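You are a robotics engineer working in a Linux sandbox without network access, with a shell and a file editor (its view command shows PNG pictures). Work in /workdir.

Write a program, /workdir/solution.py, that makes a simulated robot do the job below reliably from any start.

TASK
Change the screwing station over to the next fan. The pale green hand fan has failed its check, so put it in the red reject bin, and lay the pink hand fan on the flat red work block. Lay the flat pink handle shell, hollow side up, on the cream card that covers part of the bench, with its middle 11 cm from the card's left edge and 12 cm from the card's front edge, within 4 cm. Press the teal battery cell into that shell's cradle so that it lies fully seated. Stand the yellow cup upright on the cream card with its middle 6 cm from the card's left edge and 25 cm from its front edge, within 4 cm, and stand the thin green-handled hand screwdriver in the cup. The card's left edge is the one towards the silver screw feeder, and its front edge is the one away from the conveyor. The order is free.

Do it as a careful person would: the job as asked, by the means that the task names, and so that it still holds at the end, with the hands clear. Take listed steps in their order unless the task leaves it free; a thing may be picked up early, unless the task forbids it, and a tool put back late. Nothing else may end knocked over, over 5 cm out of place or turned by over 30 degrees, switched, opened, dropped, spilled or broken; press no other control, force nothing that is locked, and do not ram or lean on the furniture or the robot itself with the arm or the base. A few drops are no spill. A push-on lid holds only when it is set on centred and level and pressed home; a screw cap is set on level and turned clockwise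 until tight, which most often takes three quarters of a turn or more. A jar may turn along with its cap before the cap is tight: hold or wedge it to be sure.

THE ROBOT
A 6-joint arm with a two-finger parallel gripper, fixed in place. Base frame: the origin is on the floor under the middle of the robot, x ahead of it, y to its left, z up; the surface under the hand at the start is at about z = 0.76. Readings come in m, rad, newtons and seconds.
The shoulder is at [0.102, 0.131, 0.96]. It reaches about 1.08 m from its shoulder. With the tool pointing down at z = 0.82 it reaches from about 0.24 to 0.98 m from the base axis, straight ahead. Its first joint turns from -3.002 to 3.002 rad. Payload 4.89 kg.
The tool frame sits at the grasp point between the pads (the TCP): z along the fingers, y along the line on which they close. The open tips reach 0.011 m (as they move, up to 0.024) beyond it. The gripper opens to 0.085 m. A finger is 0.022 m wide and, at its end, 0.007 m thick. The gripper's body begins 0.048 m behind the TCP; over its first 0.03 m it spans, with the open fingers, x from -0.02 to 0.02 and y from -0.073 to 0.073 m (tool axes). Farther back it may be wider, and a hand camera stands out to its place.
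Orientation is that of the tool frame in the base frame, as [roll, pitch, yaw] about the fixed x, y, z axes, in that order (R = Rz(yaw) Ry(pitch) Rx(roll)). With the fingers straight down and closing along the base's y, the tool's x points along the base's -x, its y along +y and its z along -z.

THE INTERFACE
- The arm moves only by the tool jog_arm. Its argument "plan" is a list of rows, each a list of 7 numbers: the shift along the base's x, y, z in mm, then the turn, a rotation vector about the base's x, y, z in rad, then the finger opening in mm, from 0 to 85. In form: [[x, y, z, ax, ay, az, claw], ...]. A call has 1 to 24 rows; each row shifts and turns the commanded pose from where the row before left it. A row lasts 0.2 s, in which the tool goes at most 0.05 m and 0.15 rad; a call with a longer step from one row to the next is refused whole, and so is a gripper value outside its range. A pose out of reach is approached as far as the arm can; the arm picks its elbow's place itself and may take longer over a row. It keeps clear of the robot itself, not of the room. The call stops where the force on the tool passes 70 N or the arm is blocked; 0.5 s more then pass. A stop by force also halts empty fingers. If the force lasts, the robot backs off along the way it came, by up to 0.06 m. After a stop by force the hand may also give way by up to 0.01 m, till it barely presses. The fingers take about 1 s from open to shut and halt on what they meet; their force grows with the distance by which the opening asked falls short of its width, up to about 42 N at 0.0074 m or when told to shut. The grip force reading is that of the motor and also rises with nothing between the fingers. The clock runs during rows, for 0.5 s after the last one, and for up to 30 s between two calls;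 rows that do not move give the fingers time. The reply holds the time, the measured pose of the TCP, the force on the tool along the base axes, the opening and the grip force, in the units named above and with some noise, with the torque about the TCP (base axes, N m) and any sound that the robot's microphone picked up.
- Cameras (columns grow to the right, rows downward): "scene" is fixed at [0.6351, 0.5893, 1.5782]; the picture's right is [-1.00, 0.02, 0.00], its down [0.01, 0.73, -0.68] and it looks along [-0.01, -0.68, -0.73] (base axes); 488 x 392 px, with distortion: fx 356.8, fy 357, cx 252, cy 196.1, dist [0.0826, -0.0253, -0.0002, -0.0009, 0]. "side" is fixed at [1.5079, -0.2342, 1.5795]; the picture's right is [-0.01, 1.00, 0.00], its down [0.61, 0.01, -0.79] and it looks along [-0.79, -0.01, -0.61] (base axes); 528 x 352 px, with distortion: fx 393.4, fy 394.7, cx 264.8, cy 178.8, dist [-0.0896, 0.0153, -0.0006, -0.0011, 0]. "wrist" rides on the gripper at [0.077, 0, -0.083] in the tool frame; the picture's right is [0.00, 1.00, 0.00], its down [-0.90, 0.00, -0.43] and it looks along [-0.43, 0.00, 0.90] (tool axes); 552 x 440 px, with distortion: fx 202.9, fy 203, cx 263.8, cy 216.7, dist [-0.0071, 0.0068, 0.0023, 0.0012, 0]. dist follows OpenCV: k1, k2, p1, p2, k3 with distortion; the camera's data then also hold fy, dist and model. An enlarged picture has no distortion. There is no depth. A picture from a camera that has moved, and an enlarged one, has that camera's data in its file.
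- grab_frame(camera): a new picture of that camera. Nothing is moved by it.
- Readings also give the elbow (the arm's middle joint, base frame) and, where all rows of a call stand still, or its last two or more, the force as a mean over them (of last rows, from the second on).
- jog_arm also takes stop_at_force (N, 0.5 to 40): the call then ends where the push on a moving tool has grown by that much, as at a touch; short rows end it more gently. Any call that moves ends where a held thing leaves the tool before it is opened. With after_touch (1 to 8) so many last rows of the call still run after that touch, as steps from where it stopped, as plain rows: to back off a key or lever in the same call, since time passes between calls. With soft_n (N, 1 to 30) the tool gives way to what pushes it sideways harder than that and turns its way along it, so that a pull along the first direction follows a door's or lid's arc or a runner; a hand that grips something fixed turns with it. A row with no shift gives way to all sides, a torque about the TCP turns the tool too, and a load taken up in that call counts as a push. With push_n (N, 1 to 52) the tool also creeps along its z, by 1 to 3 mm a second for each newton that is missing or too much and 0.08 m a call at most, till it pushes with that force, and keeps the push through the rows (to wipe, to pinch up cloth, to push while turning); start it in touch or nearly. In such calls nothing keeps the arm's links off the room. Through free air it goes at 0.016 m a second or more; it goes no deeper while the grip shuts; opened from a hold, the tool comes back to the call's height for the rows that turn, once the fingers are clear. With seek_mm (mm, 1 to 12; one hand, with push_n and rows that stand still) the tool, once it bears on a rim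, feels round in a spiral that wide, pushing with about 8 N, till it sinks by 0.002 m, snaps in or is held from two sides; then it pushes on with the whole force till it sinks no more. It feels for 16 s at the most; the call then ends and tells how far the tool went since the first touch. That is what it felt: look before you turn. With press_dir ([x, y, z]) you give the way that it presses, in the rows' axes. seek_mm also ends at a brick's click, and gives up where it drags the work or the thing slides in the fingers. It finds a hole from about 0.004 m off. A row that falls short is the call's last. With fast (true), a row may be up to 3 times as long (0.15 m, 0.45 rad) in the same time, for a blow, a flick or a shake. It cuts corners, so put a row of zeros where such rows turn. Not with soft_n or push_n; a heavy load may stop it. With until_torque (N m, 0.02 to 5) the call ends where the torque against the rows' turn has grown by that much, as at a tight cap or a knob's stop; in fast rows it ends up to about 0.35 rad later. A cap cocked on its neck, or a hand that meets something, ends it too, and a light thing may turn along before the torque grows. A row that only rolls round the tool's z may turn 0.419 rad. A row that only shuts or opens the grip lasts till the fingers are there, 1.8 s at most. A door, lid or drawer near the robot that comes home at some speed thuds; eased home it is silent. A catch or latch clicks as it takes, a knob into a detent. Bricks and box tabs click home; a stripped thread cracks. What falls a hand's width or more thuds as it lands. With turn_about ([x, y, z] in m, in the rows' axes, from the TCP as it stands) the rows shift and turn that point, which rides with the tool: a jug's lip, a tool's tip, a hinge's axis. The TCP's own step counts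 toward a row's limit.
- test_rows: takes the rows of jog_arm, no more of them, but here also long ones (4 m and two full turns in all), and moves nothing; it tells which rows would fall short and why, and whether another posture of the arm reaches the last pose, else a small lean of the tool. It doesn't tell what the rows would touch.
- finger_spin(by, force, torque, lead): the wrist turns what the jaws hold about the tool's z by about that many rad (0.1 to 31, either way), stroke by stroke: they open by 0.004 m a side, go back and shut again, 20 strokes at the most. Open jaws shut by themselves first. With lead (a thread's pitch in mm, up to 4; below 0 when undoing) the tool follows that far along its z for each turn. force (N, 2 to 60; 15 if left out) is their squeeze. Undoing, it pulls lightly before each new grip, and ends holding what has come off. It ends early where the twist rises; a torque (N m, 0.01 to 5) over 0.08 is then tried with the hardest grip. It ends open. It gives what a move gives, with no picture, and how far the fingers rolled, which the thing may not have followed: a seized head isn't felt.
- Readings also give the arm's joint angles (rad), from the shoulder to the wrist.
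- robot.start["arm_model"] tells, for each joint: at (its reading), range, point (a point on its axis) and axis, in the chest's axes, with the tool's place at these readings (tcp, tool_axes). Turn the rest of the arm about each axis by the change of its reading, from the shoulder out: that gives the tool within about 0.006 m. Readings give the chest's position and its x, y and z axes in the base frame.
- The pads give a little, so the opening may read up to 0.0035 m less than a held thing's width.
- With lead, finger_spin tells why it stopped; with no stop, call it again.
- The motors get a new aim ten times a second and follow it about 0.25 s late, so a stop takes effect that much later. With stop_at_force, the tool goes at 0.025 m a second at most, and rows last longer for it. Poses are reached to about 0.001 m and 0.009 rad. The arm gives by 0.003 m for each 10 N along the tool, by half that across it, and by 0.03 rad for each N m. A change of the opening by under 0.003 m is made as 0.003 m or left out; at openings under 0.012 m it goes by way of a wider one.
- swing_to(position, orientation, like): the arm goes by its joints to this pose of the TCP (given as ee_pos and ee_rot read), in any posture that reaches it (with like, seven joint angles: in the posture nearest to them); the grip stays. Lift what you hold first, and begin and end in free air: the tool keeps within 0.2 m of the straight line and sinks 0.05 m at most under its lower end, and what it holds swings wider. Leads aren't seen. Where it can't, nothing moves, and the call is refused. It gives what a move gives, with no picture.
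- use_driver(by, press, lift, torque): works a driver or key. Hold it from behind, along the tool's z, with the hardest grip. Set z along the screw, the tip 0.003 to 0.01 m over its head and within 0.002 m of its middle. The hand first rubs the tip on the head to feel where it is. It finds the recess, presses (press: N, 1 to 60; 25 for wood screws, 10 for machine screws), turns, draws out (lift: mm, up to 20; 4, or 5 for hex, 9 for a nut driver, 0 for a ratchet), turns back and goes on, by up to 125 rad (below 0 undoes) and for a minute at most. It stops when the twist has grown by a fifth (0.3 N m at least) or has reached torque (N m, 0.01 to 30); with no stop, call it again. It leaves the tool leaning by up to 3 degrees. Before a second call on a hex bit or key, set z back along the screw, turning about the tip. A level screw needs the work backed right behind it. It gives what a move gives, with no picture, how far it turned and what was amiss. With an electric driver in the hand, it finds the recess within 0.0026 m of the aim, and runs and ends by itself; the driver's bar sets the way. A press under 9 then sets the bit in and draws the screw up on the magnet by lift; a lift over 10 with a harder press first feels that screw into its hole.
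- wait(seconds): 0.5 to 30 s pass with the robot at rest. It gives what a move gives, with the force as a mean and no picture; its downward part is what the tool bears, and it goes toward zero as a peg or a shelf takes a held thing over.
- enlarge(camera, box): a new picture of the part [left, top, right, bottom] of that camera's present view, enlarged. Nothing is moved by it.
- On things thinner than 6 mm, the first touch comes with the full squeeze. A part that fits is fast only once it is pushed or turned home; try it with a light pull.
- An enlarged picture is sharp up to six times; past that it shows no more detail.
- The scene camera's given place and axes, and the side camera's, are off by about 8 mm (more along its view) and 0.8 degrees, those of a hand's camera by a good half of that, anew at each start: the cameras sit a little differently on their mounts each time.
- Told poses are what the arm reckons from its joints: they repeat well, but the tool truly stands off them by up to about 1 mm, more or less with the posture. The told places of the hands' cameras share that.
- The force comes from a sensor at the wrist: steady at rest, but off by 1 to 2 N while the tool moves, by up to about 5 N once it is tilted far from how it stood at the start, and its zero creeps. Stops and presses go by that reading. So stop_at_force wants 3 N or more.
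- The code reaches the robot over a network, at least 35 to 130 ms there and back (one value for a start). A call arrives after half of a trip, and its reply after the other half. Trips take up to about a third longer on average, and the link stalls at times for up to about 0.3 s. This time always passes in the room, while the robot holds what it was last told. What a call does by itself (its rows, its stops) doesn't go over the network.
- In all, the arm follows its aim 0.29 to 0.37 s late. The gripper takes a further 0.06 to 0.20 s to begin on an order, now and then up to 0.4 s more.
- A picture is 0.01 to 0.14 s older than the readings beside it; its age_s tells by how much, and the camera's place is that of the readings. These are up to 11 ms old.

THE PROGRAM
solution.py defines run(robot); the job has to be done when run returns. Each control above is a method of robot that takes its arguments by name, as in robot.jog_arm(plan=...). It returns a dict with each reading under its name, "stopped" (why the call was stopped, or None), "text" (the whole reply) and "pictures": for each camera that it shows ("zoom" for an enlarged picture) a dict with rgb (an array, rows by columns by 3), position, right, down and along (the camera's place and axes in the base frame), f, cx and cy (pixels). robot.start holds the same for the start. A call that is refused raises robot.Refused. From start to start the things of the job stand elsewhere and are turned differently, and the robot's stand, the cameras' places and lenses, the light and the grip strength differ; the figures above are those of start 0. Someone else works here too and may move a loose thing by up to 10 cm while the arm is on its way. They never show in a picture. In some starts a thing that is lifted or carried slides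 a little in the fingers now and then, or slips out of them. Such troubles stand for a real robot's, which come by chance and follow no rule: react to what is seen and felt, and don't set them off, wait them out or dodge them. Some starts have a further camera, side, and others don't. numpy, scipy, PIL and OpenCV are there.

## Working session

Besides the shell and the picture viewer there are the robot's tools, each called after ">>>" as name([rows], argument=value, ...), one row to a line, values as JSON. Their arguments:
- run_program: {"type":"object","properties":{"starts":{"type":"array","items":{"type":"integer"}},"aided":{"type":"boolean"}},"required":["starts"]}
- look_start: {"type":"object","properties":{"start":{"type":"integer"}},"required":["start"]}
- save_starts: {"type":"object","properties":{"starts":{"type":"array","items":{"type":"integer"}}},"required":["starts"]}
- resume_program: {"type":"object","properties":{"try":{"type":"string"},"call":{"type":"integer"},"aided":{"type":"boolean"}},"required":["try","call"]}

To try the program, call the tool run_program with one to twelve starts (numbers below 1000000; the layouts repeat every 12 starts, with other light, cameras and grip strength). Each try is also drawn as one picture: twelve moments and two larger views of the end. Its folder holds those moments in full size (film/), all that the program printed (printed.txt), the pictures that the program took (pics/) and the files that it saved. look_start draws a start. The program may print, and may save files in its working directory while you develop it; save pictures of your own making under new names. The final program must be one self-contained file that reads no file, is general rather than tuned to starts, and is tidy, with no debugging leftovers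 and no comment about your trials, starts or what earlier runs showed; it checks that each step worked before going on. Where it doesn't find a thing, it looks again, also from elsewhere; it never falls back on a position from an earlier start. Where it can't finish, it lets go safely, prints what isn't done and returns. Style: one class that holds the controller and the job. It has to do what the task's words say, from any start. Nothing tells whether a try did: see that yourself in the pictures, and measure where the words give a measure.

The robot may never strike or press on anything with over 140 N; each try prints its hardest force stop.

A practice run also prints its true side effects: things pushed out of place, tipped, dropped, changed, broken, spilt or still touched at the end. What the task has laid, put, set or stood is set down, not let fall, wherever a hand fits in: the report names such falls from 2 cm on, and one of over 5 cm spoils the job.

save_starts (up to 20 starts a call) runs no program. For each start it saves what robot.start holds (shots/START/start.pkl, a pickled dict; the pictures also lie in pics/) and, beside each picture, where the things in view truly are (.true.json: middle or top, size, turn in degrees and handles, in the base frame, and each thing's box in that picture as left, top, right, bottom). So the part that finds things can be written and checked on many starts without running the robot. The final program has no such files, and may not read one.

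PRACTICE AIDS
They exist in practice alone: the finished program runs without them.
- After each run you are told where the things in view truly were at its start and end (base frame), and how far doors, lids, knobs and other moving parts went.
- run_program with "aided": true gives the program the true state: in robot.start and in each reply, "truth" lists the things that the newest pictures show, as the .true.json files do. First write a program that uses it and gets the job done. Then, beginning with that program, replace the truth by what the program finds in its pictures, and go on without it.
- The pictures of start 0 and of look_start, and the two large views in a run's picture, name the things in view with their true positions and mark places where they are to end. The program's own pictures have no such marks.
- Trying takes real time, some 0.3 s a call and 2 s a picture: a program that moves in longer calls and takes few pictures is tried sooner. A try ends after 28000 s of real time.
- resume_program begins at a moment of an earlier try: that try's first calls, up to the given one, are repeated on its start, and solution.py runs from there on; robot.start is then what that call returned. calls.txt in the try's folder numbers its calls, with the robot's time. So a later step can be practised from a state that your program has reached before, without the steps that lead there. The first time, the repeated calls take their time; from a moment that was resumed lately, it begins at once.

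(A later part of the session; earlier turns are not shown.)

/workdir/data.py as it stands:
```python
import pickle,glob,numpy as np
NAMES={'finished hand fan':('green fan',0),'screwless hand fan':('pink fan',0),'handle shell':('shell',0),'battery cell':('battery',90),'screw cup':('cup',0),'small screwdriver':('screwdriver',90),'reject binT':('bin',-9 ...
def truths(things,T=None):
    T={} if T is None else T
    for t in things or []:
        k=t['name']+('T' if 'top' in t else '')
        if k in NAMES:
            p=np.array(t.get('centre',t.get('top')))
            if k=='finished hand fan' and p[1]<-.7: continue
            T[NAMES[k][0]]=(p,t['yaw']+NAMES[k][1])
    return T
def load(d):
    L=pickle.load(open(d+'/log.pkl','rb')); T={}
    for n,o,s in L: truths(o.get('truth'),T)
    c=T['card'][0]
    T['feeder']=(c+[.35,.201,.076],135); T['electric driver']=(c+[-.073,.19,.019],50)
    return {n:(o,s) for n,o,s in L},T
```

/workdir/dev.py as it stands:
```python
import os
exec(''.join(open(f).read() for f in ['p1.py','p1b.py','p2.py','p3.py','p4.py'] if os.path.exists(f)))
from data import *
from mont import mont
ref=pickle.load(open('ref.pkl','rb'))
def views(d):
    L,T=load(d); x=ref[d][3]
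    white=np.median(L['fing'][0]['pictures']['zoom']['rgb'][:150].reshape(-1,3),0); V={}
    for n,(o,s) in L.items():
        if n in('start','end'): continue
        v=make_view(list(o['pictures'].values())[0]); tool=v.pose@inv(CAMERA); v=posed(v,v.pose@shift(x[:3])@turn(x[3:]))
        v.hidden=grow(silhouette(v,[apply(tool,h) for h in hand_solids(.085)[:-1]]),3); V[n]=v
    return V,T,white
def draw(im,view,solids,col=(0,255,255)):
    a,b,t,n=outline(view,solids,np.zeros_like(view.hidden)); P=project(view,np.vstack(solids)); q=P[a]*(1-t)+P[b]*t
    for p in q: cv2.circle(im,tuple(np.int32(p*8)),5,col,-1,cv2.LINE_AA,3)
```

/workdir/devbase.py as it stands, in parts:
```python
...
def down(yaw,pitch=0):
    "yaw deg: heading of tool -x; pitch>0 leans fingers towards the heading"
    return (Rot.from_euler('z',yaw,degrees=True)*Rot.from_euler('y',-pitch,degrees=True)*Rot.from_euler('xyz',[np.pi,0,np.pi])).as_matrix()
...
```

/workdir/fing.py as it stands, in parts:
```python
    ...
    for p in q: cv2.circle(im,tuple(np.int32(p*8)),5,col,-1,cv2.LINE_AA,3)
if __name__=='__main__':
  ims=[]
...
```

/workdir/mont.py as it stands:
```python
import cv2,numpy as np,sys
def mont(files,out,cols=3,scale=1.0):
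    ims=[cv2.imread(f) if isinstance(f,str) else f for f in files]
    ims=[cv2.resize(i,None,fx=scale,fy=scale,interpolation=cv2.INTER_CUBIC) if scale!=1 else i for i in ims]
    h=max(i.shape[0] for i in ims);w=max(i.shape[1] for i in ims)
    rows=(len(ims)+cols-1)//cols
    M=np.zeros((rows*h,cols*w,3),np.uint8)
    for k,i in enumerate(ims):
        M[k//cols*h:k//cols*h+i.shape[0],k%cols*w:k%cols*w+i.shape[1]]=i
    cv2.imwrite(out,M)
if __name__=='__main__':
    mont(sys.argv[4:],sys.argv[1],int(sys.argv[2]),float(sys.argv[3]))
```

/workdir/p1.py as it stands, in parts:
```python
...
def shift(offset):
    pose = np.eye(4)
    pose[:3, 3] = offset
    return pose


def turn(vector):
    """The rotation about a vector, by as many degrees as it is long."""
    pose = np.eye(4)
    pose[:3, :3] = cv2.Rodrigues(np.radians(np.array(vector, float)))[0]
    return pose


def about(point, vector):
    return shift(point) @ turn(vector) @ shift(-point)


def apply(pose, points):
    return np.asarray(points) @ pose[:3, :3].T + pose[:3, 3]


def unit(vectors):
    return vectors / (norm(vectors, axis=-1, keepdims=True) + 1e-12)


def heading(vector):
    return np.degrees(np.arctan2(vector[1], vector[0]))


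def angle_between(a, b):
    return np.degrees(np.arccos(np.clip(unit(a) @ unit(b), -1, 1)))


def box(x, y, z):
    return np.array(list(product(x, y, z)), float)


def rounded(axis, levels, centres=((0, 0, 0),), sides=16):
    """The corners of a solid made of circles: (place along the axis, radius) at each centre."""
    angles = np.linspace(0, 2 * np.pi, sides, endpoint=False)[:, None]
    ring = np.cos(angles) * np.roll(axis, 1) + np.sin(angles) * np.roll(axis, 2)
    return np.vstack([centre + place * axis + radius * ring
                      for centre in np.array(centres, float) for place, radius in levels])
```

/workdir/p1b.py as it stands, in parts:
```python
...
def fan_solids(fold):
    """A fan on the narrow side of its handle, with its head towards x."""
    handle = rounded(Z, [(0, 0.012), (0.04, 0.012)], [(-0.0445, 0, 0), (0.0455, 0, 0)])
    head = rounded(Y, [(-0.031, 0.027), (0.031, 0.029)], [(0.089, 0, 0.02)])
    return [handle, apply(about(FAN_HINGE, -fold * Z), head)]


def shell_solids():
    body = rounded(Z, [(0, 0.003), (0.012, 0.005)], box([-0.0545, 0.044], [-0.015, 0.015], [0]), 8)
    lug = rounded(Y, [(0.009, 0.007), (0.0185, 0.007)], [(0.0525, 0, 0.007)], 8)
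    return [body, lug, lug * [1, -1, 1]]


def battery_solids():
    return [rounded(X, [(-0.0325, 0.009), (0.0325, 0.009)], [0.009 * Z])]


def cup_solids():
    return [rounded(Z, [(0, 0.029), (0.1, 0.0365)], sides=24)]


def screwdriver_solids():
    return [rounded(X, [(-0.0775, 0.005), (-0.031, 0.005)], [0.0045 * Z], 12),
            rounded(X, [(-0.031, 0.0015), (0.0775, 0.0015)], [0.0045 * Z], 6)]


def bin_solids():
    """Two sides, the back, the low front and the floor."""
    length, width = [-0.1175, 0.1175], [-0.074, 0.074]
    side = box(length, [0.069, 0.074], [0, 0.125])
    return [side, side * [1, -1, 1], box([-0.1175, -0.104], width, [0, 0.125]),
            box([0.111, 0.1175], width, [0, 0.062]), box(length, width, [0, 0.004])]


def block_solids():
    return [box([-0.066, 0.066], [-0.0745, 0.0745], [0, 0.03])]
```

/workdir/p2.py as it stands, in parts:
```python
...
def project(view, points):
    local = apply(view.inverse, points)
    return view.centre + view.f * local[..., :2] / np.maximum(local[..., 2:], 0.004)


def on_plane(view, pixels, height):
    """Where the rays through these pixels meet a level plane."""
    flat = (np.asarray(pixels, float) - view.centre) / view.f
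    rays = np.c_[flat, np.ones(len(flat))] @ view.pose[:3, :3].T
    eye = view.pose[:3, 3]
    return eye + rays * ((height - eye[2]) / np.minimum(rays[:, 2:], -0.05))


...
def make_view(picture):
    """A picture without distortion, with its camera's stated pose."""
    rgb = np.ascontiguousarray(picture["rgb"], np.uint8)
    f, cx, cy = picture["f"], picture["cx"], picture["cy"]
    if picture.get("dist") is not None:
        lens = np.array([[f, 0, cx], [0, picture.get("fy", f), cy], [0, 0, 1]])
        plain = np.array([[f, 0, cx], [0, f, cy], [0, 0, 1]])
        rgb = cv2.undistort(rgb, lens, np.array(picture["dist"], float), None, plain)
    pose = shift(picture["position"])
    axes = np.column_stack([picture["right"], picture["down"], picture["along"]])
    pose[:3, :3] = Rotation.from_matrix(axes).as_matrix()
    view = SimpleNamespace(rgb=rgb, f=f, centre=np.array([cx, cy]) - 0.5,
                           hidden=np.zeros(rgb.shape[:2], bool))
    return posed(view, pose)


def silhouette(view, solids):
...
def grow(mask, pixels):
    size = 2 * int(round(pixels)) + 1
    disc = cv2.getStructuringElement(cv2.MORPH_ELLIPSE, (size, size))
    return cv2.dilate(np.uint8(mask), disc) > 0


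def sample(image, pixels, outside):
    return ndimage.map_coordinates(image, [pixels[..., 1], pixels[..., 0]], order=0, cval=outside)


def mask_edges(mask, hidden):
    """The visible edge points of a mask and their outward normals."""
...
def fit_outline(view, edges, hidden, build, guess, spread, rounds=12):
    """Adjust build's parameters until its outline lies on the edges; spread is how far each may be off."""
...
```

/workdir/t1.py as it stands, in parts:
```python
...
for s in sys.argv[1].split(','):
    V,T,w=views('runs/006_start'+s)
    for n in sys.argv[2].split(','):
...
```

View /workdir/v/a.png

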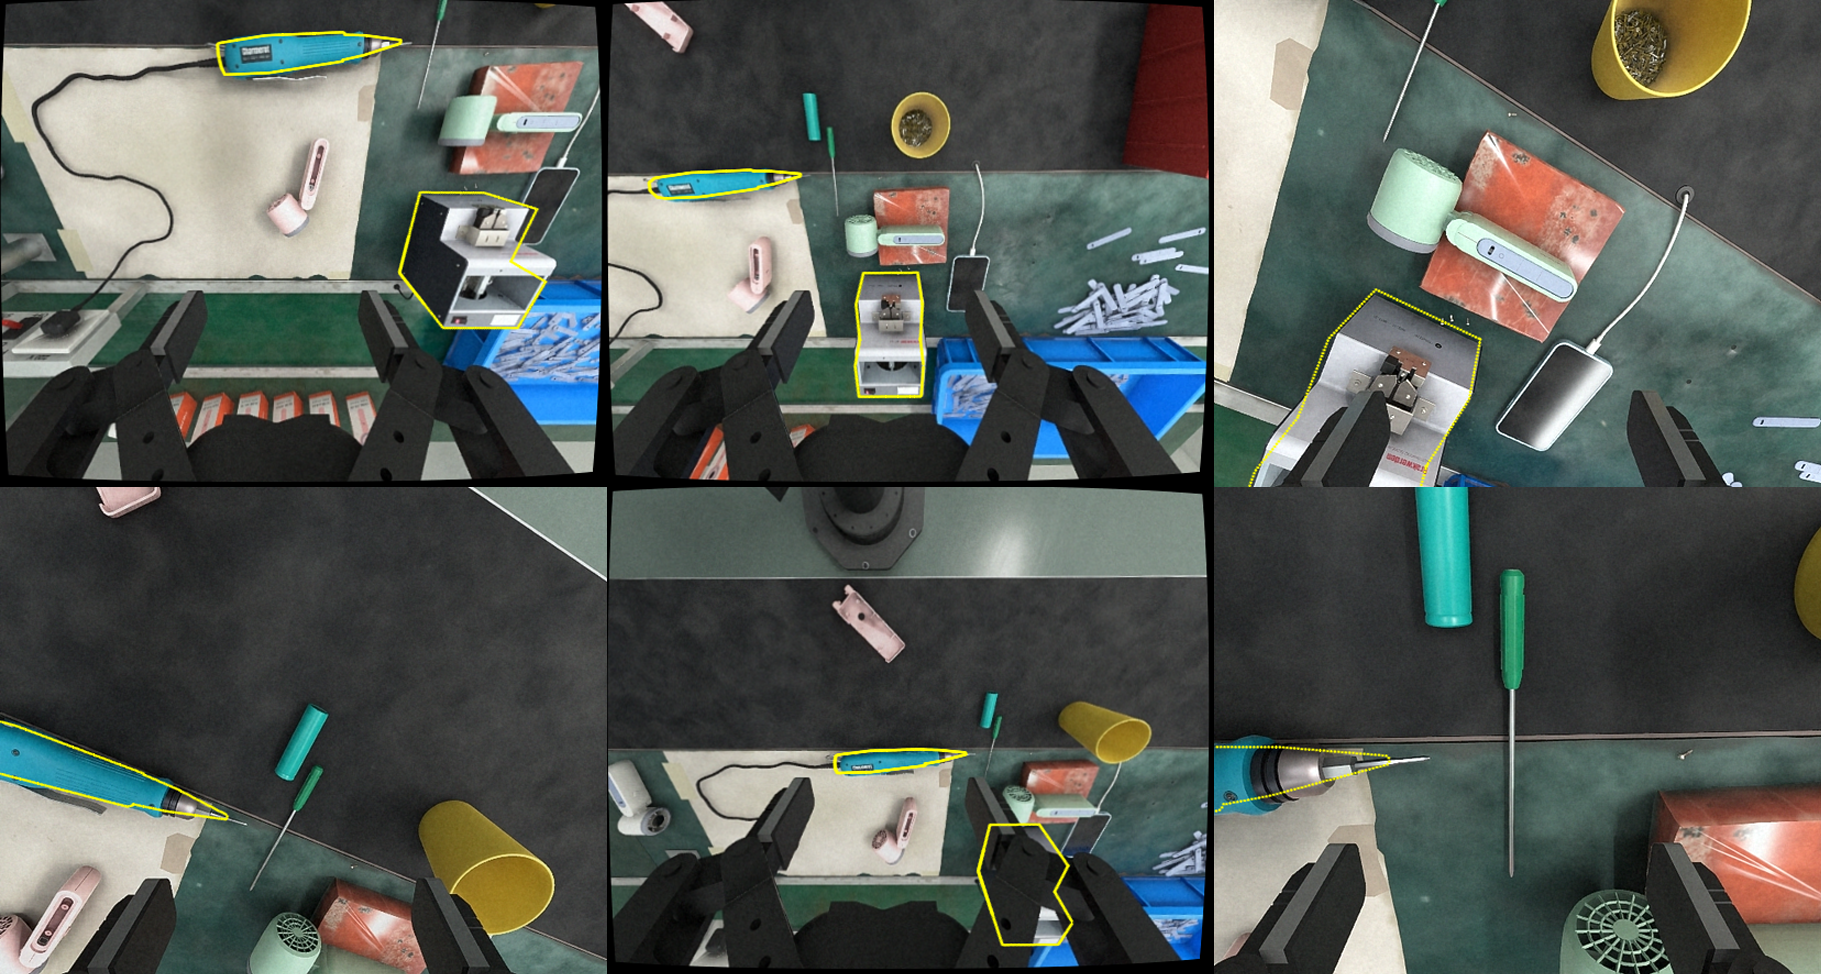

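```bash
cd /workdir && python - <<'E'
import re
s=open('p1.py').read()
s+='''

def make_body(solids):
    """Convex solids, with points along their edges and the planes of their faces."""
    hulls = [ConvexHull(solid) for solid in solids]
    points = [hull.points[hull.vertices] for hull in hulls]
    for hull in hulls:
        for face, corner in product(range(len(hull.simplices)), range(3)):
            other = hull.neighbors[face, corner]
            if other > face and hull.equations[face, :3] @ hull.equations[other, :3] < 0.999:
                a, b = hull.points[np.delete(hull.simplices[face], corner)]
                points.append(np.linspace(a, b, int(norm(a - b) / 0.007) + 2)[1:-1])
    planes = [np.unique(hull.equations.round(5), axis=0) for hull in hulls]
    corners = np.vstack(solids)
    return SimpleNamespace(solids=solids, corners=corners, points=np.vstack(points),
                           low=corners.min(0), high=corners.max(0), planes=np.vstack(planes),
                           starts=np.cumsum([0] + [len(part) for part in planes[:-1]]))


def clearance(body, pose, other, other_pose, enough=0.03):
    """The gap between two bodies, up to what is enough; below zero where they overlap."""
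    gap = enough
    for a, b, relative in ((body, other, inv(other_pose) @ pose), (other, body, inv(pose) @ other_pose)):
        points = apply(relative, a.points)
        points = points[((points > b.low - enough) & (points < b.high + enough)).all(1)]
        if len(points):
            beyond = points @ b.planes[:, :3].T + b.planes[:, 3]
            gap = min(gap, np.maximum.reduceat(beyond, b.starts, axis=1).min())
    return gap
'''
s=s.replace('''def unit(vectors):''','''def placed(pose, solids):
    return [apply(pose, solid) for solid in solids]


def unit(vectors):''')
s=s.replace('''def box(x, y, z):''','''def swing(a, b):
    """The shortest rotation vector that takes one direction to another."""
    return unit(np.cross(a, b) + 1e-9 * X) * angle_between(a, b)


def box(x, y, z):''')
open('p1.py','w').write(s)
s=open('p2.py').read()
s=s.replace('''    if picture.get("dist") is not None:
        lens = np.array([[f, 0, cx], [0, picture.get("fy", f), cy], [0, 0, 1]])
        plain = np.array([[f, 0, cx], [0, f, cy], [0, 0, 1]])
        rgb = cv2.undistort(rgb, lens, np.array(picture["dist"], float), None, plain)
''','''    if picture.get("dist") is not None:
        lens = np.array([[f, 0, cx], [0, picture.get("fy", f), cy], [0, 0, 1]])
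        plain = np.array([[f, 0, cx], [0, f, cy], [0, 0, 1]])
        rgba = cv2.undistort(rgba, lens, np.array(picture["dist"], float), None, plain)
''').replace('''    rgb = np.ascontiguousarray(picture["rgb"], np.uint8)
''','''    rgba = cv2.cvtColor(np.ascontiguousarray(picture["rgb"], np.uint8), cv2.COLOR_RGB2RGBA)
''').replace('''    view = SimpleNamespace(rgb=rgb, f=f, centre=np.array([cx, cy]) - 0.5,
                           hidden=np.zeros(rgb.shape[:2], bool))''','''    view = SimpleNamespace(rgb=rgba[..., :3].copy(), hidden=rgba[..., 3] < 255,
                           f=f, centre=np.array([cx, cy]) - 0.5)''')
s=s.replace('''    size = 2 * int(round(pixels)) + 1
    disc = cv2.getStructuringElement(cv2.MORPH_ELLIPSE, (size, size))
    return cv2.dilate(np.uint8(mask), disc) > 0''','''    size = 2 * int(round(pixels)) + 1
    return cv2.dilate(np.uint8(mask), np.ones((size, size))) > 0''')
open('p2.py','w').write(s)
s=open('p1b.py').read()
s+='''

def feeder_solids():
    return [box([-0.09, 0.09], [-0.06, 0.06], [0, 0.1]), box([-0.09, 0], [-0.06, 0.06], [0, 0.155])]


def electric_driver_solids():
    """The body, and room on either side for its bit, its cord and its start lever."""
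    return [rounded(X, [(-0.085, 0.017), (0, 0.021), (0.085, 0.017)], [0.019 * Z], 8),
            np.vstack([box([-0.18, 0.18], [0], [0, 0.02]), box([-0.06, 0.06], [-0.034, 0.034], [0, 0.03])])]


def resting_poses(corners, weight, downs):
    """How a thing with its weight at this point settles when laid with these sides down."""
    faces = ConvexHull(corners - weight).equations
    nearest = [faces[np.where(faces[:, :3] @ down > 0.9, faces[:, 3], -1).argmax()] for down in downs]
    turns = [turn(swing(face[:3], -Z)) for face in nearest]
    return [shift(-apply(pose, corners)[:, 2].min() * Z) @ pose for pose in turns]


def make_kind(solids, colours, coloured_solids=None, yaws=360, rests=()):
    """A thing: its body, its main and further colours, and the ways that it may lie."""
    shown = make_body(solids[:coloured_solids])
    return SimpleNamespace(body=make_body(solids), colours=colours, shown=shown.solids,
                           middle=(shown.low + shown.high) / 2, length=max(shown.high - shown.low),
                           dots=shown.points[::len(shown.points) // 100 + 1],
                           yaws=range(0, yaws, 15), rests=[np.eye(4), *rests])


def fan_kind(fold, colour):
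    solids = fan_solids(fold)
    weight = (solids[0].mean(0) + solids[1].mean(0)) / 2
    rests = resting_poses(np.vstack(solids), weight, [-Z, Z, -Y, Y])
    return make_kind(solids, [colour, "glare", "trim grey"], rests=rests)


# From tall to flat, so that each is known before it can hide another.
KINDS = {
    "feeder": make_kind(feeder_solids(), ["silver", "glare"]),
    "bin": make_kind(bin_solids(), ["red"]),
    "cup": make_kind(cup_solids(), ["yellow"], yaws=1),
    "electric driver": make_kind(electric_driver_solids(), ["blue"], 1, yaws=180),
    "block": make_kind(block_solids(), ["brick red", "pink", "glare"], yaws=180),
    "green fan": fan_kind(0, "pale green"),
    "pink fan": fan_kind(40, "pink"),
    "battery": make_kind(battery_solids(), ["teal"], yaws=180),
    "screwdriver": make_kind(screwdriver_solids(), ["green"], 1, yaws=180),
    "shell": make_kind(shell_solids(), ["pink", "glare"]),
}
'''
open('p1b.py','w').write(s)
E
cat > p3.py <<'E'


# ---------------------------------------------------------------- finding things
# Ranges of log(red / green) and log(blue / green), with the card as white, and a least brightness.

COLOURS = {
    "cream": ((-0.06, 0.07), (-0.09, 0.05), 70),
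    "silver": ((-0.4, 0.02), (0.13, 0.6), 8),
    "pale green": ((-0.36, -0.07), (-0.16, 0.0), 45),
    "pink": ((0.055, 0.45), (0.0, 0.2), 45),
    "teal": ((-5, -0.62), (-0.09, 0.13), 40),
    "green": ((-5, -0.45), (-0.7, -0.12), 20),
    "blue": ((-5, -0.6), (0.14, 0.45), 30),
    "yellow": ((0, 0.45), (-4, -0.35), 30),
    "red": ((0.45, 4), (-0.06, 0.3), 20),
    "brick red": ((0.12, 0.9), (-0.35, -0.01), 20),
    "glare": ((-0.3, 0.1), (0.03, 0.25), 205),
    "trim grey": ((-0.25, 0.05), (0.08, 0.3), 95),
}


def in_colours(view, white):
    """The view with a mask for each of the colours."""
    smooth = cv2.GaussianBlur(np.float32(view.rgb), (0, 0), 0.8) * np.float32(white[1] / white)
    red, green, blue = np.log(cv2.split(smooth + 4))
    tints = cv2.merge([red - green, blue - green, smooth.max(2)])
    view.masks = {name: cv2.medianBlur(cv2.inRange(tints, (a, c, least), (b, d, 999)), 3) > 0
                  for name, ((a, b), (c, d), least) in COLOURS.items()}
    return view


def pixels_per_metre(view, point):
    return view.f / max(apply(view.inverse, point)[2], 0.05)


def small_parts(mask, area):
    _, labels, stats, _ = cv2.connectedComponentsWithStats(np.uint8(mask), connectivity=4)
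    return mask & (stats[:, cv2.CC_STAT_AREA] < area)[labels]


def mask_of(view, kind, hidden, size):
    """The pixels that may show a thing so many pixels long, with its glare, trim and holes."""
    main, *further = (view.masks[colour] & ~hidden for colour in kind.colours)
    mask = np.any([main, *(small_parts(part, 0.12 * size ** 2) for part in further)], axis=0)
    if further:
        mask = ~grow(~grow(mask, 1 + size / 150), 1 + size / 150)
    return mask | small_parts(~mask & ~hidden, 0.2 * size ** 2) & ndimage.binary_fill_holes(mask)


def likeness(view, kind, mask, hidden, pose):
    """From 0 to 1: how well the thing at this pose fills the mask and ends where the mask does."""
    shape = silhouette(view, placed(pose, kind.shown))
    seen = shape & ~hidden
    around = grow(shape, 2 + 0.2 * np.sqrt(shape.sum())) & mask
    if (seen & view.masks[kind.colours[0]]).sum() < max(0.25 * seen.sum(), 15):
        return 0.0
    return (seen & mask).sum() / (seen | around).sum()


def share_in_view(view, kind, hidden, pose):
    return 1 - sample(np.float32(hidden), project(view, apply(pose, kind.dots)), 1).mean()


def rough_poses(view, kind, blob, hidden, spot, support):
    """The few resting poses near a spot that cover a blob best."""
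    size = kind.length * pixels_per_metre(view, spot)
    reward = np.where(grow(blob, 0.03 * size), 1, np.where(hidden, 0, -1))
    reward = cv2.GaussianBlur(np.float32(reward), (0, 0), 0.5 + 0.02 * size)
    steps = np.linspace(-0.3, 0.3, 9) * kind.length
    found = []
    for rest in kind.rests:
        ring = []
        for yaw in kind.yaws:
            pose = turn(yaw * Z) @ rest
            places = spot - apply(pose, kind.middle) + box(steps, steps, [0])
            places[:, 2] = support(places)
            scores = sample(reward, project(view, apply(pose, kind.dots) + places[:, None]), 0).mean(1)
            ring.append((scores.max(), shift(places[scores.argmax()]) @ pose))
        peaks = ndimage.maximum_filter1d([score for score, _ in ring], 5, mode="wrap")
        found += [entry for entry, peak in zip(ring, peaks) if entry[0] >= peak]
    found.sort(key=lambda entry: -entry[0])
    return [pose for score, pose in found[:3 + len(kind.rests)] if score > max(0.1, found[0][0] - 0.25)]


def refine(view, kind, edges, hidden, pose):
    """Slide and turn a resting thing until its outline fits."""
    middle = apply(pose, kind.middle)

    def moved(values):
        return shift([*values[:2], 0]) @ about(middle, values[2] * Z) @ pose

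    return moved(fit_outline(view, edges, hidden, lambda values: placed(moved(values), kind.shown),
                             np.zeros(3), [0.05, 0.05, 30]))


def tip_first(view, pose):
    """The screwdriver's pose, turned to the end of its handle from which a thin line runs."""
    grey = view.rgb.max(2)
    width = 2 * int(0.006 * pixels_per_metre(view, pose[:3, 3])) + 3
    lines = cv2.dilate(cv2.absdiff(grey, cv2.medianBlur(grey, width)), np.ones((width // 2 + 1,) * 2))
    shaft = np.linspace([-0.022, 0, 0.0045], [0.05, 0, 0.0045], 20)
    ways = [pose, pose @ about(KINDS["screwdriver"].middle, 180 * Z)]
    return max(ways, key=lambda way: np.median(sample(lines, project(view, apply(way, shaft)), 0)))


def detect(view, name, hidden, table, support, allowed, known=None):
    """The pose in which the picture shows the thing best, or None."""
    kind = KINDS[name]
    size = kind.length * view.f / (view.pose[2, 3] - table)
    mask = mask_of(view, kind, hidden, size)
    count, labels, _, centres = cv2.connectedComponentsWithStats(
        np.uint8(grow(~grow(~mask, 0.02 * size), 0.1 * size)))
    poses = [] if known is None else [known]
    for label, spot in zip(range(1, count), on_plane(view, centres[1:], table + kind.middle[2])):
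        blob = mask & (labels == label)
        area = silhouette(view, placed(shift(spot - kind.middle), kind.shown)).sum()
        if allowed(spot) and (blob & view.masks[kind.colours[0]]).sum() > max(0.12 * area, 15):
            poses += rough_poses(view, kind, mask, hidden, spot, support)
    edges = mask_edges(mask, hidden)
    best, best_score = None, 0.62
    for pose in poses if len(edges[0]) > 10 else []:
        pose = refine(view, kind, edges, hidden, pose)
        share = share_in_view(view, kind, hidden, pose)
        score = likeness(view, kind, mask, hidden, pose) - 0.15 * (1 - share)
        if share > 0.4 and score > best_score:
            best, best_score = pose, score
    view.score = best_score
    return tip_first(view, best) if name == "screwdriver" and best is not None else best
E
cat > t2.py <<'E'
from dev import *
import sys,time
def run(d,only=None,show=False):
    V,T,w=views(d); card=T['card'][0]; back=np.array([.7071,-.7071,0]); ims=[]; rows=[]
    for n,v in V.items():
        if only and n not in only: continue
        t0=time.time(); in_colours(v,w); poses={}; im=v.rgb[...,::-1].copy()
        for name,kind in KINDS.items():
            def support(p):
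                if 'block' not in poses: return .76
                q=apply(inv(poses['block']),p); return .76+.03*(abs(q[:,:2])<[.066,.0745]).all(1)
            level=.76+min(kind.middle[2]+.003,.02)+(.03 if name=='green fan' else 0)
            sol=[np.maximum(s,[-9,-9,level]) for k,p in poses.items() for s in placed(p,KINDS[k].shown) if s[:,2].max()>level]
            hid=v.hidden|grow(silhouette(v,sol),1)
            p=detect(v,name,hid,.76,support,lambda s:(s-card)@back<.2 and norm(s[:2])<1.3)
            tp=shift([*T[name][0][:2],.79 if name=='green fan' else .76])@turn(T[name][1]*Z); sh=share_in_view(v,kind,v.hidden,tp)
            if p is not None:
                poses[name]=p; draw(im,v,placed(p,kind.body.solids if name=='screwdriver' else kind.shown))
                e=apply(inv(tp),p[:3,3]+p[:3,2]*kind.middle[2])-kind.middle[2]*Z; per=360 if name=='screwdriver' else max(len(kind.yaws)*15,1) if name!='cup' else .01
                ey=(heading(p[:3,0])-T[name][1]+per/2)%per-per/2
                rows.append((d[14:],n,name,sh,v.score,*e*1000,ey,angle_between(p[:3,2],Z)))
                cv2.putText(im,'%s %.2f'%(name[:5],v.score),tuple(np.int32(project(v,p[:3,3]))),0,.5,(255,255,255),2)
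            elif sh>.5: rows.append((d[14:],n,name,sh,0,*[np.nan]*5))
        ims.append(im)
        if show: print(n,'%.1fs'%(time.time()-t0))
    if show:
        mont(ims,'v/a.png',4,.8)
        for r in rows: print('%s %-8s %-12s vis %.2f sc %.2f  e %.1f %.1f %.1f yaw %.1f tilt %.0f'%r)
    return rows
if __name__=='__main__':
    if sys.argv[1]=='all':
        from multiprocessing import Pool
        rows=sum(Pool(2).map(run,sorted(ref)),[]); pickle.dump(rows,open('rows.pkl','wb'))
    else: run('runs/006_start'+sys.argv[1],sys.argv[2].split(',') if len(sys.argv)>2 else None,True)
E
export OMP_NUM_THREADS=1 OPENBLAS_NUM_THREADS=1; python t2.py 29
```

```text
cardw 1.0s
midw 1.4s
mid 1.1s
fing 0.7s
matw 2.0s
binfarw 1.4s
bin 0.5s
greenhi 1.1s
green 1.4s
cup 0.4s
batthi 1.1s
batt 0.3s
drv 0.6s
shell 0.6s
pinkhi 0.8s
pink 0.5s
29 cardw    feeder       vis 1.00 sc 0.00  e nan nan nan yaw nan tilt nan
29 cardw    electric driver vis 1.00 sc 0.81  e -1.3 0.6 0.0 yaw -1.9 tilt 0
29 cardw    block        vis 1.00 sc 0.71  e -3.5 1.1 0.0 yaw 0.2 tilt 0
29 cardw    green fan    vis 1.00 sc 0.65  e 0.6 1.8 0.0 yaw -1.2 tilt 0
29 cardw    pink fan     vis 1.00 sc 0.85  e 4.5 0.2 0.0 yaw 0.3 tilt 0
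29 midw     feeder       vis 1.00 sc 0.00  e nan nan nan yaw nan tilt nan
29 midw     cup          vis 1.00 sc 0.74  e -0.3 -0.7 0.0 yaw 0.0 tilt 0
29 midw     electric driver vis 1.00 sc 0.86  e 1.3 -0.3 0.0 yaw -0.2 tilt 0
29 midw     block        vis 1.00 sc 0.84  e -2.6 2.0 0.0 yaw -0.4 tilt 0
29 midw     green fan    vis 1.00 sc 0.81  e 0.4 -1.2 0.0 yaw 0.1 tilt 0
29 midw     pink fan     vis 1.00 sc 0.87  e 2.0 2.5 0.0 yaw -0.8 tilt 0
29 midw     battery      vis 1.00 sc 0.86  e -0.6 -1.6 0.0 yaw -0.3 tilt 0
29 midw     screwdriver  vis 1.00 sc 0.86  e 1.2 3.0 -0.0 yaw 0.6 tilt 0
29 midw     shell        vis 0.38 sc 0.79  e -7.6 0.2 0.0 yaw -178.4 tilt 0
29 mid      cup          vis 1.00 sc 0.96  e -0.6 -1.0 0.0 yaw -0.0 tilt 0
29 mid      electric driver vis 0.37 sc 0.75  e 14.3 1.3 0.0 yaw -2.0 tilt 0
29 mid      block        vis 1.00 sc 0.82  e -2.4 2.1 0.0 yaw -0.3 tilt 0
29 mid      green fan    vis 1.00 sc 0.81  e -0.7 -1.6 0.0 yaw 0.9 tilt 0
29 mid      pink fan     vis 1.00 sc 0.85  e 0.2 4.0 3.2 yaw -0.6 tilt 3
29 mid      battery      vis 1.00 sc 0.94  e -0.9 -1.6 0.0 yaw -0.1 tilt 0
29 mid      screwdriver  vis 1.00 sc 0.92  e 1.0 2.1 -0.0 yaw -0.6 tilt 0
29 fing     pink fan     vis 0.51 sc 0.88  e 3.8 2.9 3.2 yaw 1.3 tilt 3
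29 matw     cup          vis 1.00 sc 0.98  e 1.7 -3.1 0.0 yaw -0.0 tilt 0
29 matw     electric driver vis 1.00 sc 0.81  e -2.4 -2.7 0.0 yaw 1.6 tilt 0
29 matw     block        vis 0.86 sc 0.63  e -16.5 6.0 0.0 yaw 12.5 tilt 0
29 matw     green fan    vis 0.71 sc 0.65  e 0.4 -0.4 3.1 yaw -1.3 tilt 4
29 matw     pink fan     vis 1.00 sc 0.85  e 4.0 3.2 3.2 yaw -0.5 tilt 3
29 matw     battery      vis 1.00 sc 0.87  e -2.4 -2.3 0.0 yaw 1.6 tilt 0
29 matw     screwdriver  vis 1.00 sc 0.73  e 2.8 2.2 -0.0 yaw -1.2 tilt 0
29 matw     shell        vis 1.00 sc 0.92  e -1.0 0.0 0.0 yaw 0.5 tilt 0
29 binfarw  bin          vis 1.00 sc 0.96  e 1.5 3.3 0.0 yaw 0.1 tilt 0
29 binfarw  cup          vis 0.41 sc 0.89  e 2.1 -2.9 0.0 yaw 0.0 tilt 0
29 binfarw  block        vis 0.77 sc 0.69  e -3.1 2.1 0.0 yaw 0.0 tilt 0
29 bin      bin          vis 1.00 sc 0.98  e 0.5 -0.2 0.0 yaw -0.2 tilt 0
29 greenhi  feeder       vis 0.65 sc 0.00  e nan nan nan yaw nan tilt nan
29 greenhi  cup          vis 0.76 sc 0.95  e -0.9 -1.3 0.0 yaw -0.0 tilt 0
29 greenhi  block        vis 1.00 sc 0.87  e -1.8 0.2 0.0 yaw -0.3 tilt 0
29 greenhi  green fan    vis 1.00 sc 0.78  e -1.1 -1.2 0.0 yaw 0.4 tilt 0
29 green    cup          vis 0.51 sc 0.92  e -0.1 -0.9 0.0 yaw -0.0 tilt 0
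29 green    block        vis 1.00 sc 0.80  e -1.3 0.9 0.0 yaw -0.6 tilt 0
29 green    green fan    vis 0.99 sc 0.84  e -0.6 1.1 0.0 yaw -0.4 tilt 0
29 cup      cup          vis 1.00 sc 0.98  e -0.3 -0.8 0.0 yaw 0.0 tilt 0
29 batthi   cup          vis 0.85 sc 0.97  e 0.5 -0.8 0.0 yaw 0.0 tilt 0
29 batthi   electric driver vis 0.70 sc 0.82  e 13.0 2.1 0.0 yaw -1.9 tilt 0
29 batthi   green fan    vis 0.59 sc 0.86  e -7.6 32.2 -26.9 yaw -5.9 tilt 176
29 batthi   pink fan     vis 0.73 sc 0.63  e -7.7 -0.1 9.8 yaw -16.0 tilt 90
29 batthi   battery      vis 1.00 sc 0.92  e -1.0 -0.9 0.0 yaw 0.5 tilt 0
29 batthi   screwdriver  vis 1.00 sc 0.91  e 1.2 2.2 -0.0 yaw 0.1 tilt 0
29 batt     battery      vis 1.00 sc 0.95  e -0.3 -0.4 0.0 yaw 0.5 tilt 0
29 batt     screwdriver  vis 1.00 sc 0.85  e 1.9 2.4 -0.0 yaw 0.7 tilt 0
29 drv      battery      vis 0.68 sc 0.92  e -0.6 -0.3 0.0 yaw -0.1 tilt 0
29 drv      screwdriver  vis 1.00 sc 0.91  e 1.5 1.9 -0.0 yaw 0.4 tilt 0
29 shell    shell        vis 1.00 sc 0.95  e -0.7 -0.8 0.0 yaw 0.7 tilt 0
29 pinkhi   electric driver vis 0.51 sc 0.75  e -0.5 -2.2 0.0 yaw 2.8 tilt 0
29 pinkhi   pink fan     vis 1.00 sc 0.94  e 0.6 1.6 3.2 yaw -0.2 tilt 3
29 pink     pink fan     vis 1.00 sc 0.94  e 0.8 1.5 3.2 yaw -0.1 tilt 3
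```

View /workdir/v/a.png

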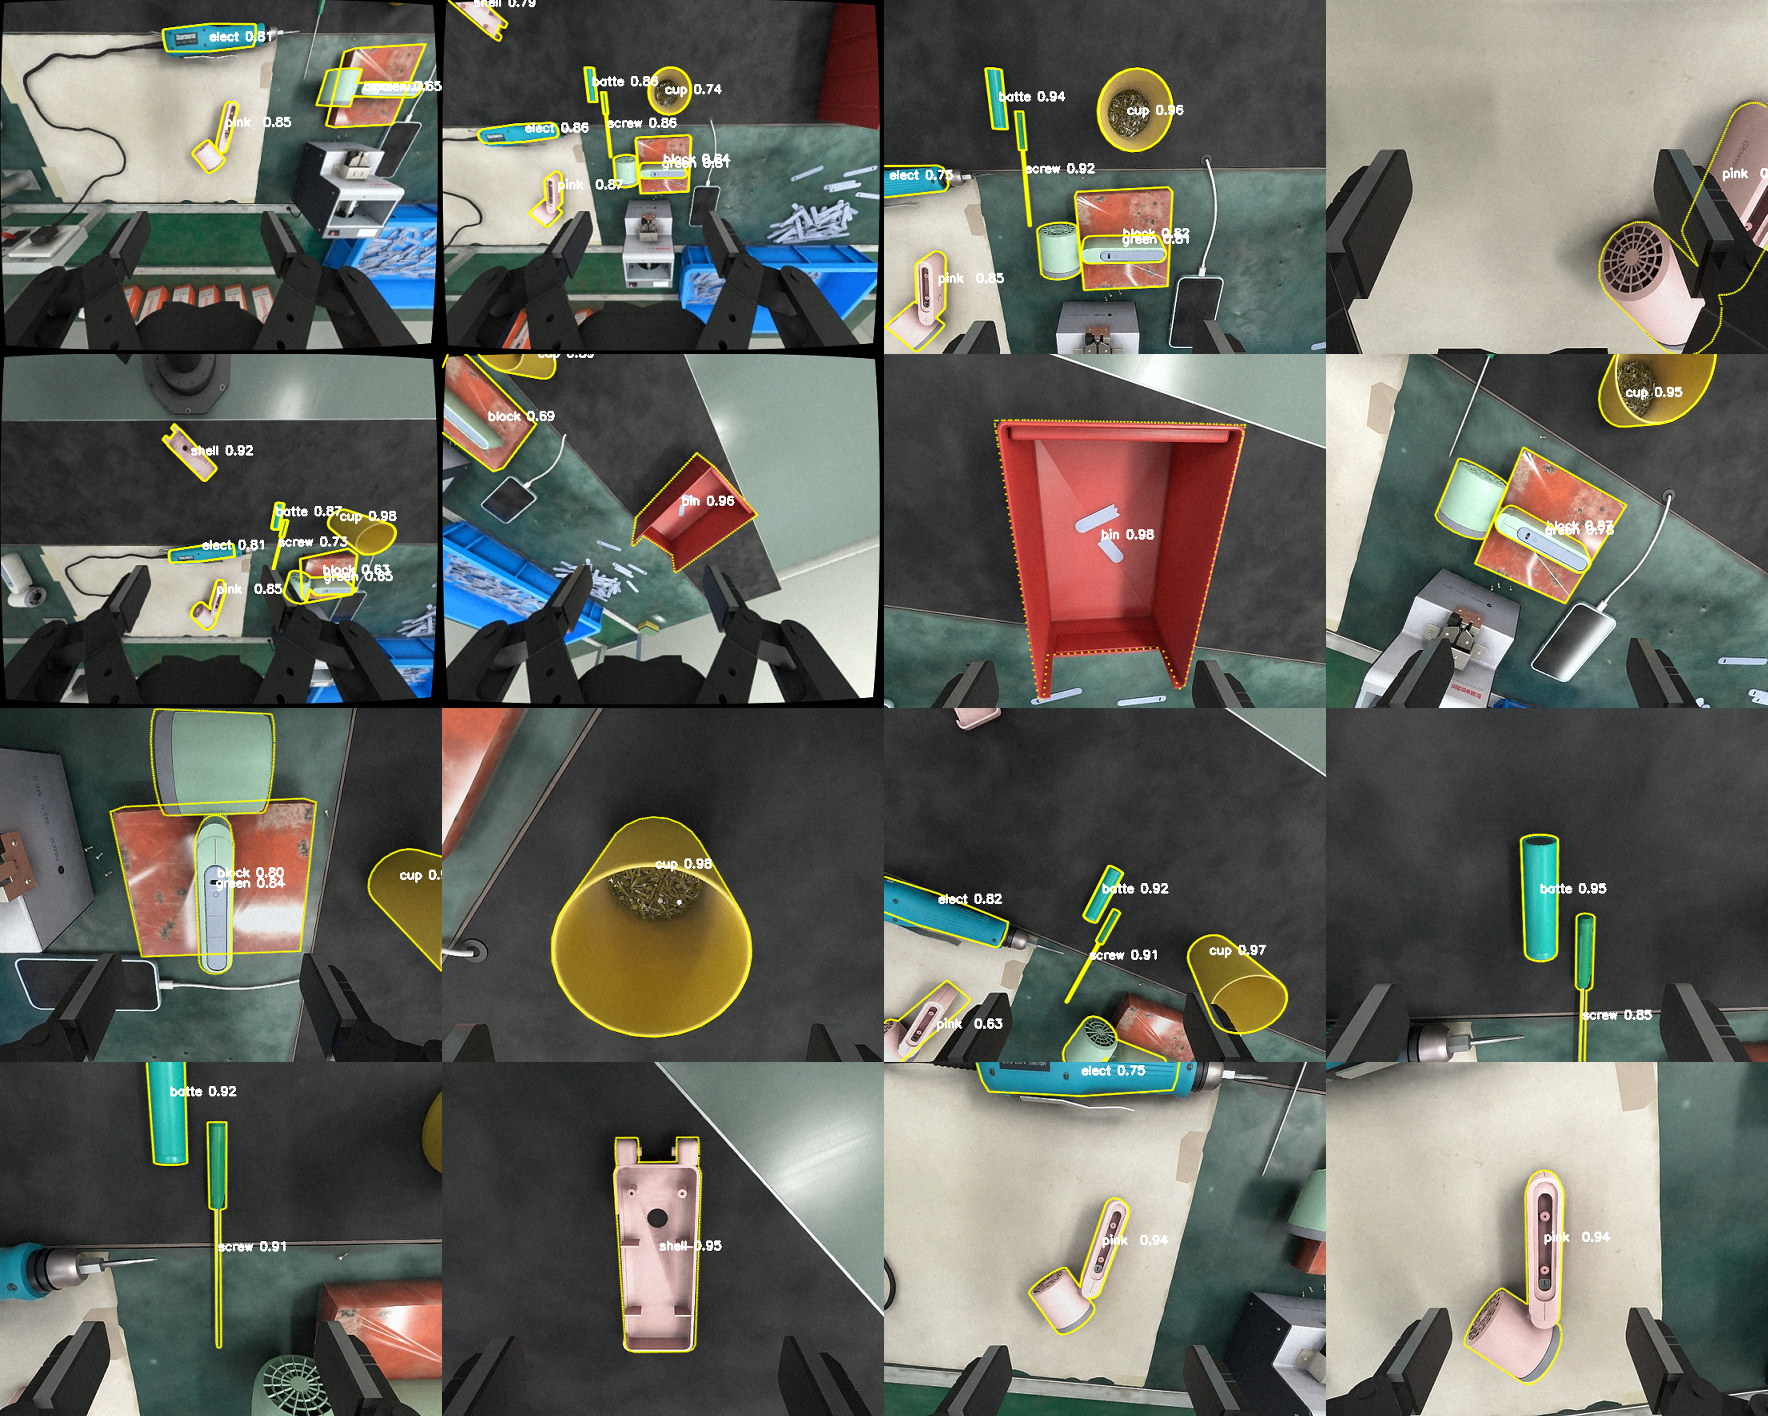

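```bash
cd /workdir && export OMP_NUM_THREADS=1 OPENBLAS_NUM_THREADS=1; sed -i 's/"silver": ((-0.4, 0.02), (0.13, 0.6), 8)/"silver": ((-0.4, 0.03), (0.095, 0.6), 8)/; s/"yellow": ((0, 0.45), (-4, -0.35), 30)/"yellow": ((-0.02, 0.45), (-4, -0.25), 25)/' p3.py && cat > t3.py <<'E'
import pickle,numpy as np
rows=pickle.load(open('rows.pkl','rb'))
own={'bin':'bin','green':'green fan','cup':'cup','batt':'battery','drv':'screwdriver','shell':'shell','pink':'pink fan','greenhi':'block','midw':'feeder','cardw':'feeder'}
for n,k in own.items():
    A=np.array([r[3:] for r in rows if r[1]==n and r[2]==k]); print(n,k,len(A),'sc',A[:,1].min().round(2),'mean',np.nanmean(A[:,2:],0).round(1),'sd',np.nanstd(A[:,2:],0).round(1))
for r in rows:
    if (r[4]==0 and r[3]>.85) or np.hypot(r[5],r[6])>25 or (r[3]>.8 and (abs(r[8])>15 or abs(r[7])>12)): print('%s %-8s %-12s vis %.2f sc %.2f  e %.0f %.0f %.0f yaw %.0f tilt %.0f'%r)
E
time python t2.py all; python t3.py
```

```text
bin bin 12 sc 0.97 mean [ 0.3 -0.3  0.   0.1  0. ] sd [2.6 0.9 0.  0.4 0. ]
green green fan 12 sc 0.81 mean [ 0.7 -0.4  0.5  0.5 29.4] sd [ 0.8  0.9  1.2  0.6 65.7]
cup cup 12 sc 0.96 mean [ 0.3  0.3  0.  -0.   0. ] sd [0.7 0.6 0.  0.  0. ]
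batt battery 12 sc 0.0 mean [ 0.8 -0.1  0.   0.3  0. ] sd [0.9 0.8 0.  0.2 0. ]
drv screwdriver 12 sc 0.91 mean [-0.   0.5 -0.  -0.1  0. ] sd [0.9 0.8 0.  0.4 0. ]
shell shell 12 sc 0.0 mean [-0.2 -0.8  0.   0.3  0. ] sd [0.8 0.7 0.  0.4 0. ]
pink pink fan 12 sc 0.93 mean [-0.1  0.5  3.2 -0.2  3.3] sd [1.  0.5 0.  0.1 0. ]
greenhi block 12 sc 0.76 mean [-0.6 -0.8  0.  -0.4  0. ] sd [1.  1.1 0.  0.2 0. ]
midw feeder 12 sc 0.87 mean [ 4.4 -2.2  0.   0.5  0. ] sd [7.1 1.5 0.  0.1 0. ]
cardw feeder 12 sc 0.67 mean [ -6.4  -3.2   0.  -32.    0. ] sd [10.2 10.4  0.  53.2  0. ]
0 cardw    feeder       vis 0.99 sc 0.68  e -13 1 0 yaw -41 tilt 0
0 matw     green fan    vis 0.41 sc 0.64  e 992 210 -30 yaw -117 tilt 90
0 bin      feeder       vis 0.00 sc 0.67  e 532 -467 0 yaw -89 tilt 0
0 batthi   green fan    vis 0.63 sc 0.87  e -6 30 -27 yaw -5 tilt 176
0 shell    screwdriver  vis 0.48 sc 0.78  e -111 1 -0 yaw 179 tilt 0
26 cardw    feeder       vis 1.00 sc 0.71  e -3 -0 0 yaw -179 tilt 0
26 midw     shell        vis 0.92 sc 0.00  e nan nan nan yaw nan tilt nan
26 mid      green fan    vis 1.00 sc 0.00  e nan nan nan yaw nan tilt nan
26 matw     green fan    vis 0.43 sc 0.69  e 990 188 -30 yaw -106 tilt 0
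26 binfarw  battery      vis 0.00 sc 0.63  e -423 -321 0 yaw -67 tilt 0
26 shell    pink fan     vis 0.00 sc 0.65  e -246 -168 -7 yaw 50 tilt 90
26 shell    shell        vis 1.00 sc 0.00  e nan nan nan yaw nan tilt nan
27 batthi   green fan    vis 0.55 sc 0.89  e -4 27 -27 yaw -4 tilt 176
27 batt     shell        vis 0.24 sc 0.72  e -39 -40 0 yaw 91 tilt 0
28 cardw    feeder       vis 0.99 sc 0.68  e -11 5 0 yaw -40 tilt 0
28 batthi   green fan    vis 0.71 sc 0.87  e -6 31 -27 yaw -5 tilt 176
28 drv      green fan    vis 0.28 sc 0.88  e -2 29 -27 yaw -3 tilt 176
29 batthi   green fan    vis 0.59 sc 0.86  e -8 32 -27 yaw -6 tilt 176
30 matw     green fan    vis 0.38 sc 0.71  e -37 30 -27 yaw 5 tilt 4
30 cup      screwdriver  vis 0.82 sc 0.89  e -107 1 -0 yaw 180 tilt 0
30 batthi   green fan    vis 0.60 sc 0.88  e -6 29 -27 yaw -5 tilt 176
31 cardw    feeder       vis 0.99 sc 0.67  e -37 -36 0 yaw -98 tilt 0
31 matw     green fan    vis 0.39 sc 0.71  e -42 32 -30 yaw 6 tilt 0
31 batthi   green fan    vis 0.65 sc 0.85  e -7 28 -27 yaw -5 tilt 176
32 midw     bin          vis 0.44 sc 0.74  e -1 39 0 yaw 154 tilt 0
32 matw     green fan    vis 0.53 sc 0.72  e -28 30 -27 yaw 2 tilt 176
32 batt     feeder       vis 0.00 sc 0.64  e 457 73 0 yaw -16 tilt 0
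32 batt     battery      vis 1.00 sc 0.00  e nan nan nan yaw nan tilt nan
32 batt     screwdriver  vis 1.00 sc 0.00  e nan nan nan yaw nan tilt nan
32 shell    feeder       vis 0.00 sc 0.78  e 453 227 0 yaw -33 tilt 0
32 shell    shell        vis 1.00 sc 0.00  e nan nan nan yaw nan tilt nan
33 cardw    feeder       vis 0.99 sc 0.67  e -9 -10 0 yaw -32 tilt 0
33 cardw    green fan    vis 1.00 sc 0.00  e nan nan nan yaw nan tilt nan
33 matw     green fan    vis 0.49 sc 0.69  e 946 60 -27 yaw 87 tilt 176
33 batthi   green fan    vis 0.62 sc 0.86  e -8 32 -27 yaw -6 tilt 176
34 mid      feeder       vis 0.36 sc 0.67  e 388 78 0 yaw -92 tilt 0
34 mid      battery      vis 1.00 sc 0.00  e nan nan nan yaw nan tilt nan
34 mid      screwdriver  vis 1.00 sc 0.00  e nan nan nan yaw nan tilt nan
34 mid      shell        vis 0.99 sc 0.00  e nan nan nan yaw nan tilt nan
34 matw     screwdriver  vis 1.00 sc 0.00  e nan nan nan yaw nan tilt nan
34 binfarw  feeder       vis 0.21 sc 0.68  e 469 -249 0 yaw 169 tilt 0
34 binfarw  block        vis 0.91 sc 0.00  e nan nan nan yaw nan tilt nan
34 bin      feeder       vis 0.00 sc 0.68  e 508 -439 0 yaw 73 tilt 0
34 batthi   feeder       vis 0.00 sc 0.63  e 442 173 0 yaw 107 tilt 0
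34 batthi   green fan    vis 0.75 sc 0.79  e -6 30 -27 yaw -6 tilt 176
34 batthi   battery      vis 1.00 sc 0.00  e nan nan nan yaw nan tilt nan
34 batthi   screwdriver  vis 1.00 sc 0.00  e nan nan nan yaw nan tilt nan
34 batthi   shell        vis 1.00 sc 0.00  e nan nan nan yaw nan tilt nan
34 drv      green fan    vis 0.25 sc 0.88  e -3 29 -27 yaw -4 tilt 176
34 shell    feeder       vis 0.00 sc 0.69  e 410 240 0 yaw -63 tilt 0
34 shell    screwdriver  vis 0.76 sc 0.89  e -112 2 -0 yaw 180 tilt 0
34 shell    shell        vis 1.00 sc 0.00  e nan nan nan yaw nan tilt nan
35 matw     green fan    vis 0.36 sc 0.66  e 962 82 -30 yaw 70 tilt 90
35 matw     shell        vis 1.00 sc 0.00  e nan nan nan yaw nan tilt nan
35 bin      feeder       vis 0.00 sc 0.68  e 515 -325 0 yaw -88 tilt 0
35 batthi   shell        vis 1.00 sc 0.00  e nan nan nan yaw nan tilt nan
real	1m18.108s
user	2m28.155s
sys	0m0.727s
```

```bash
cd /workdir && export OMP_NUM_THREADS=1; cat > t4.py <<'E'
from dev import *
import sys
ims=[]
for a in sys.argv[1:]:
    s,n,k=a.split(':'); k=[q for q in KINDS if q.startswith(k)][0]
    V,T,w=views('runs/006_start'+s); v=in_colours(V[n],w); kind=KINDS[k]
    m=mask_of(v,kind,v.hidden,kind.length*v.f/(v.pose[2,3]-.76))
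    im=v.rgb[...,::-1]//2; im[m]=(0,255,255); im[m&v.masks[kind.colours[0]]]=(255,0,255)
    ims+=[v.rgb[...,::-1].copy(),im]; print(a,w)
mont(ims,'v/a.png',4,.8)
E
python t4.py 26:shell:shell 35:batthi:shell 26:mid:green 33:cardw:green 0:matw:green 34:batthi:feed 31:cardw:feed 34:matw:screw
```

```text
26:shell:shell [174. 167. 151.]
35:batthi:shell [201. 205. 208.]
26:mid:green [174. 167. 151.]
33:cardw:green [155. 144. 130.]
0:matw:green [152. 149. 139.]
34:batthi:feed [203. 202. 200.]
31:cardw:feed [162. 153. 139.]
34:matw:screw [203. 202. 200.]
```

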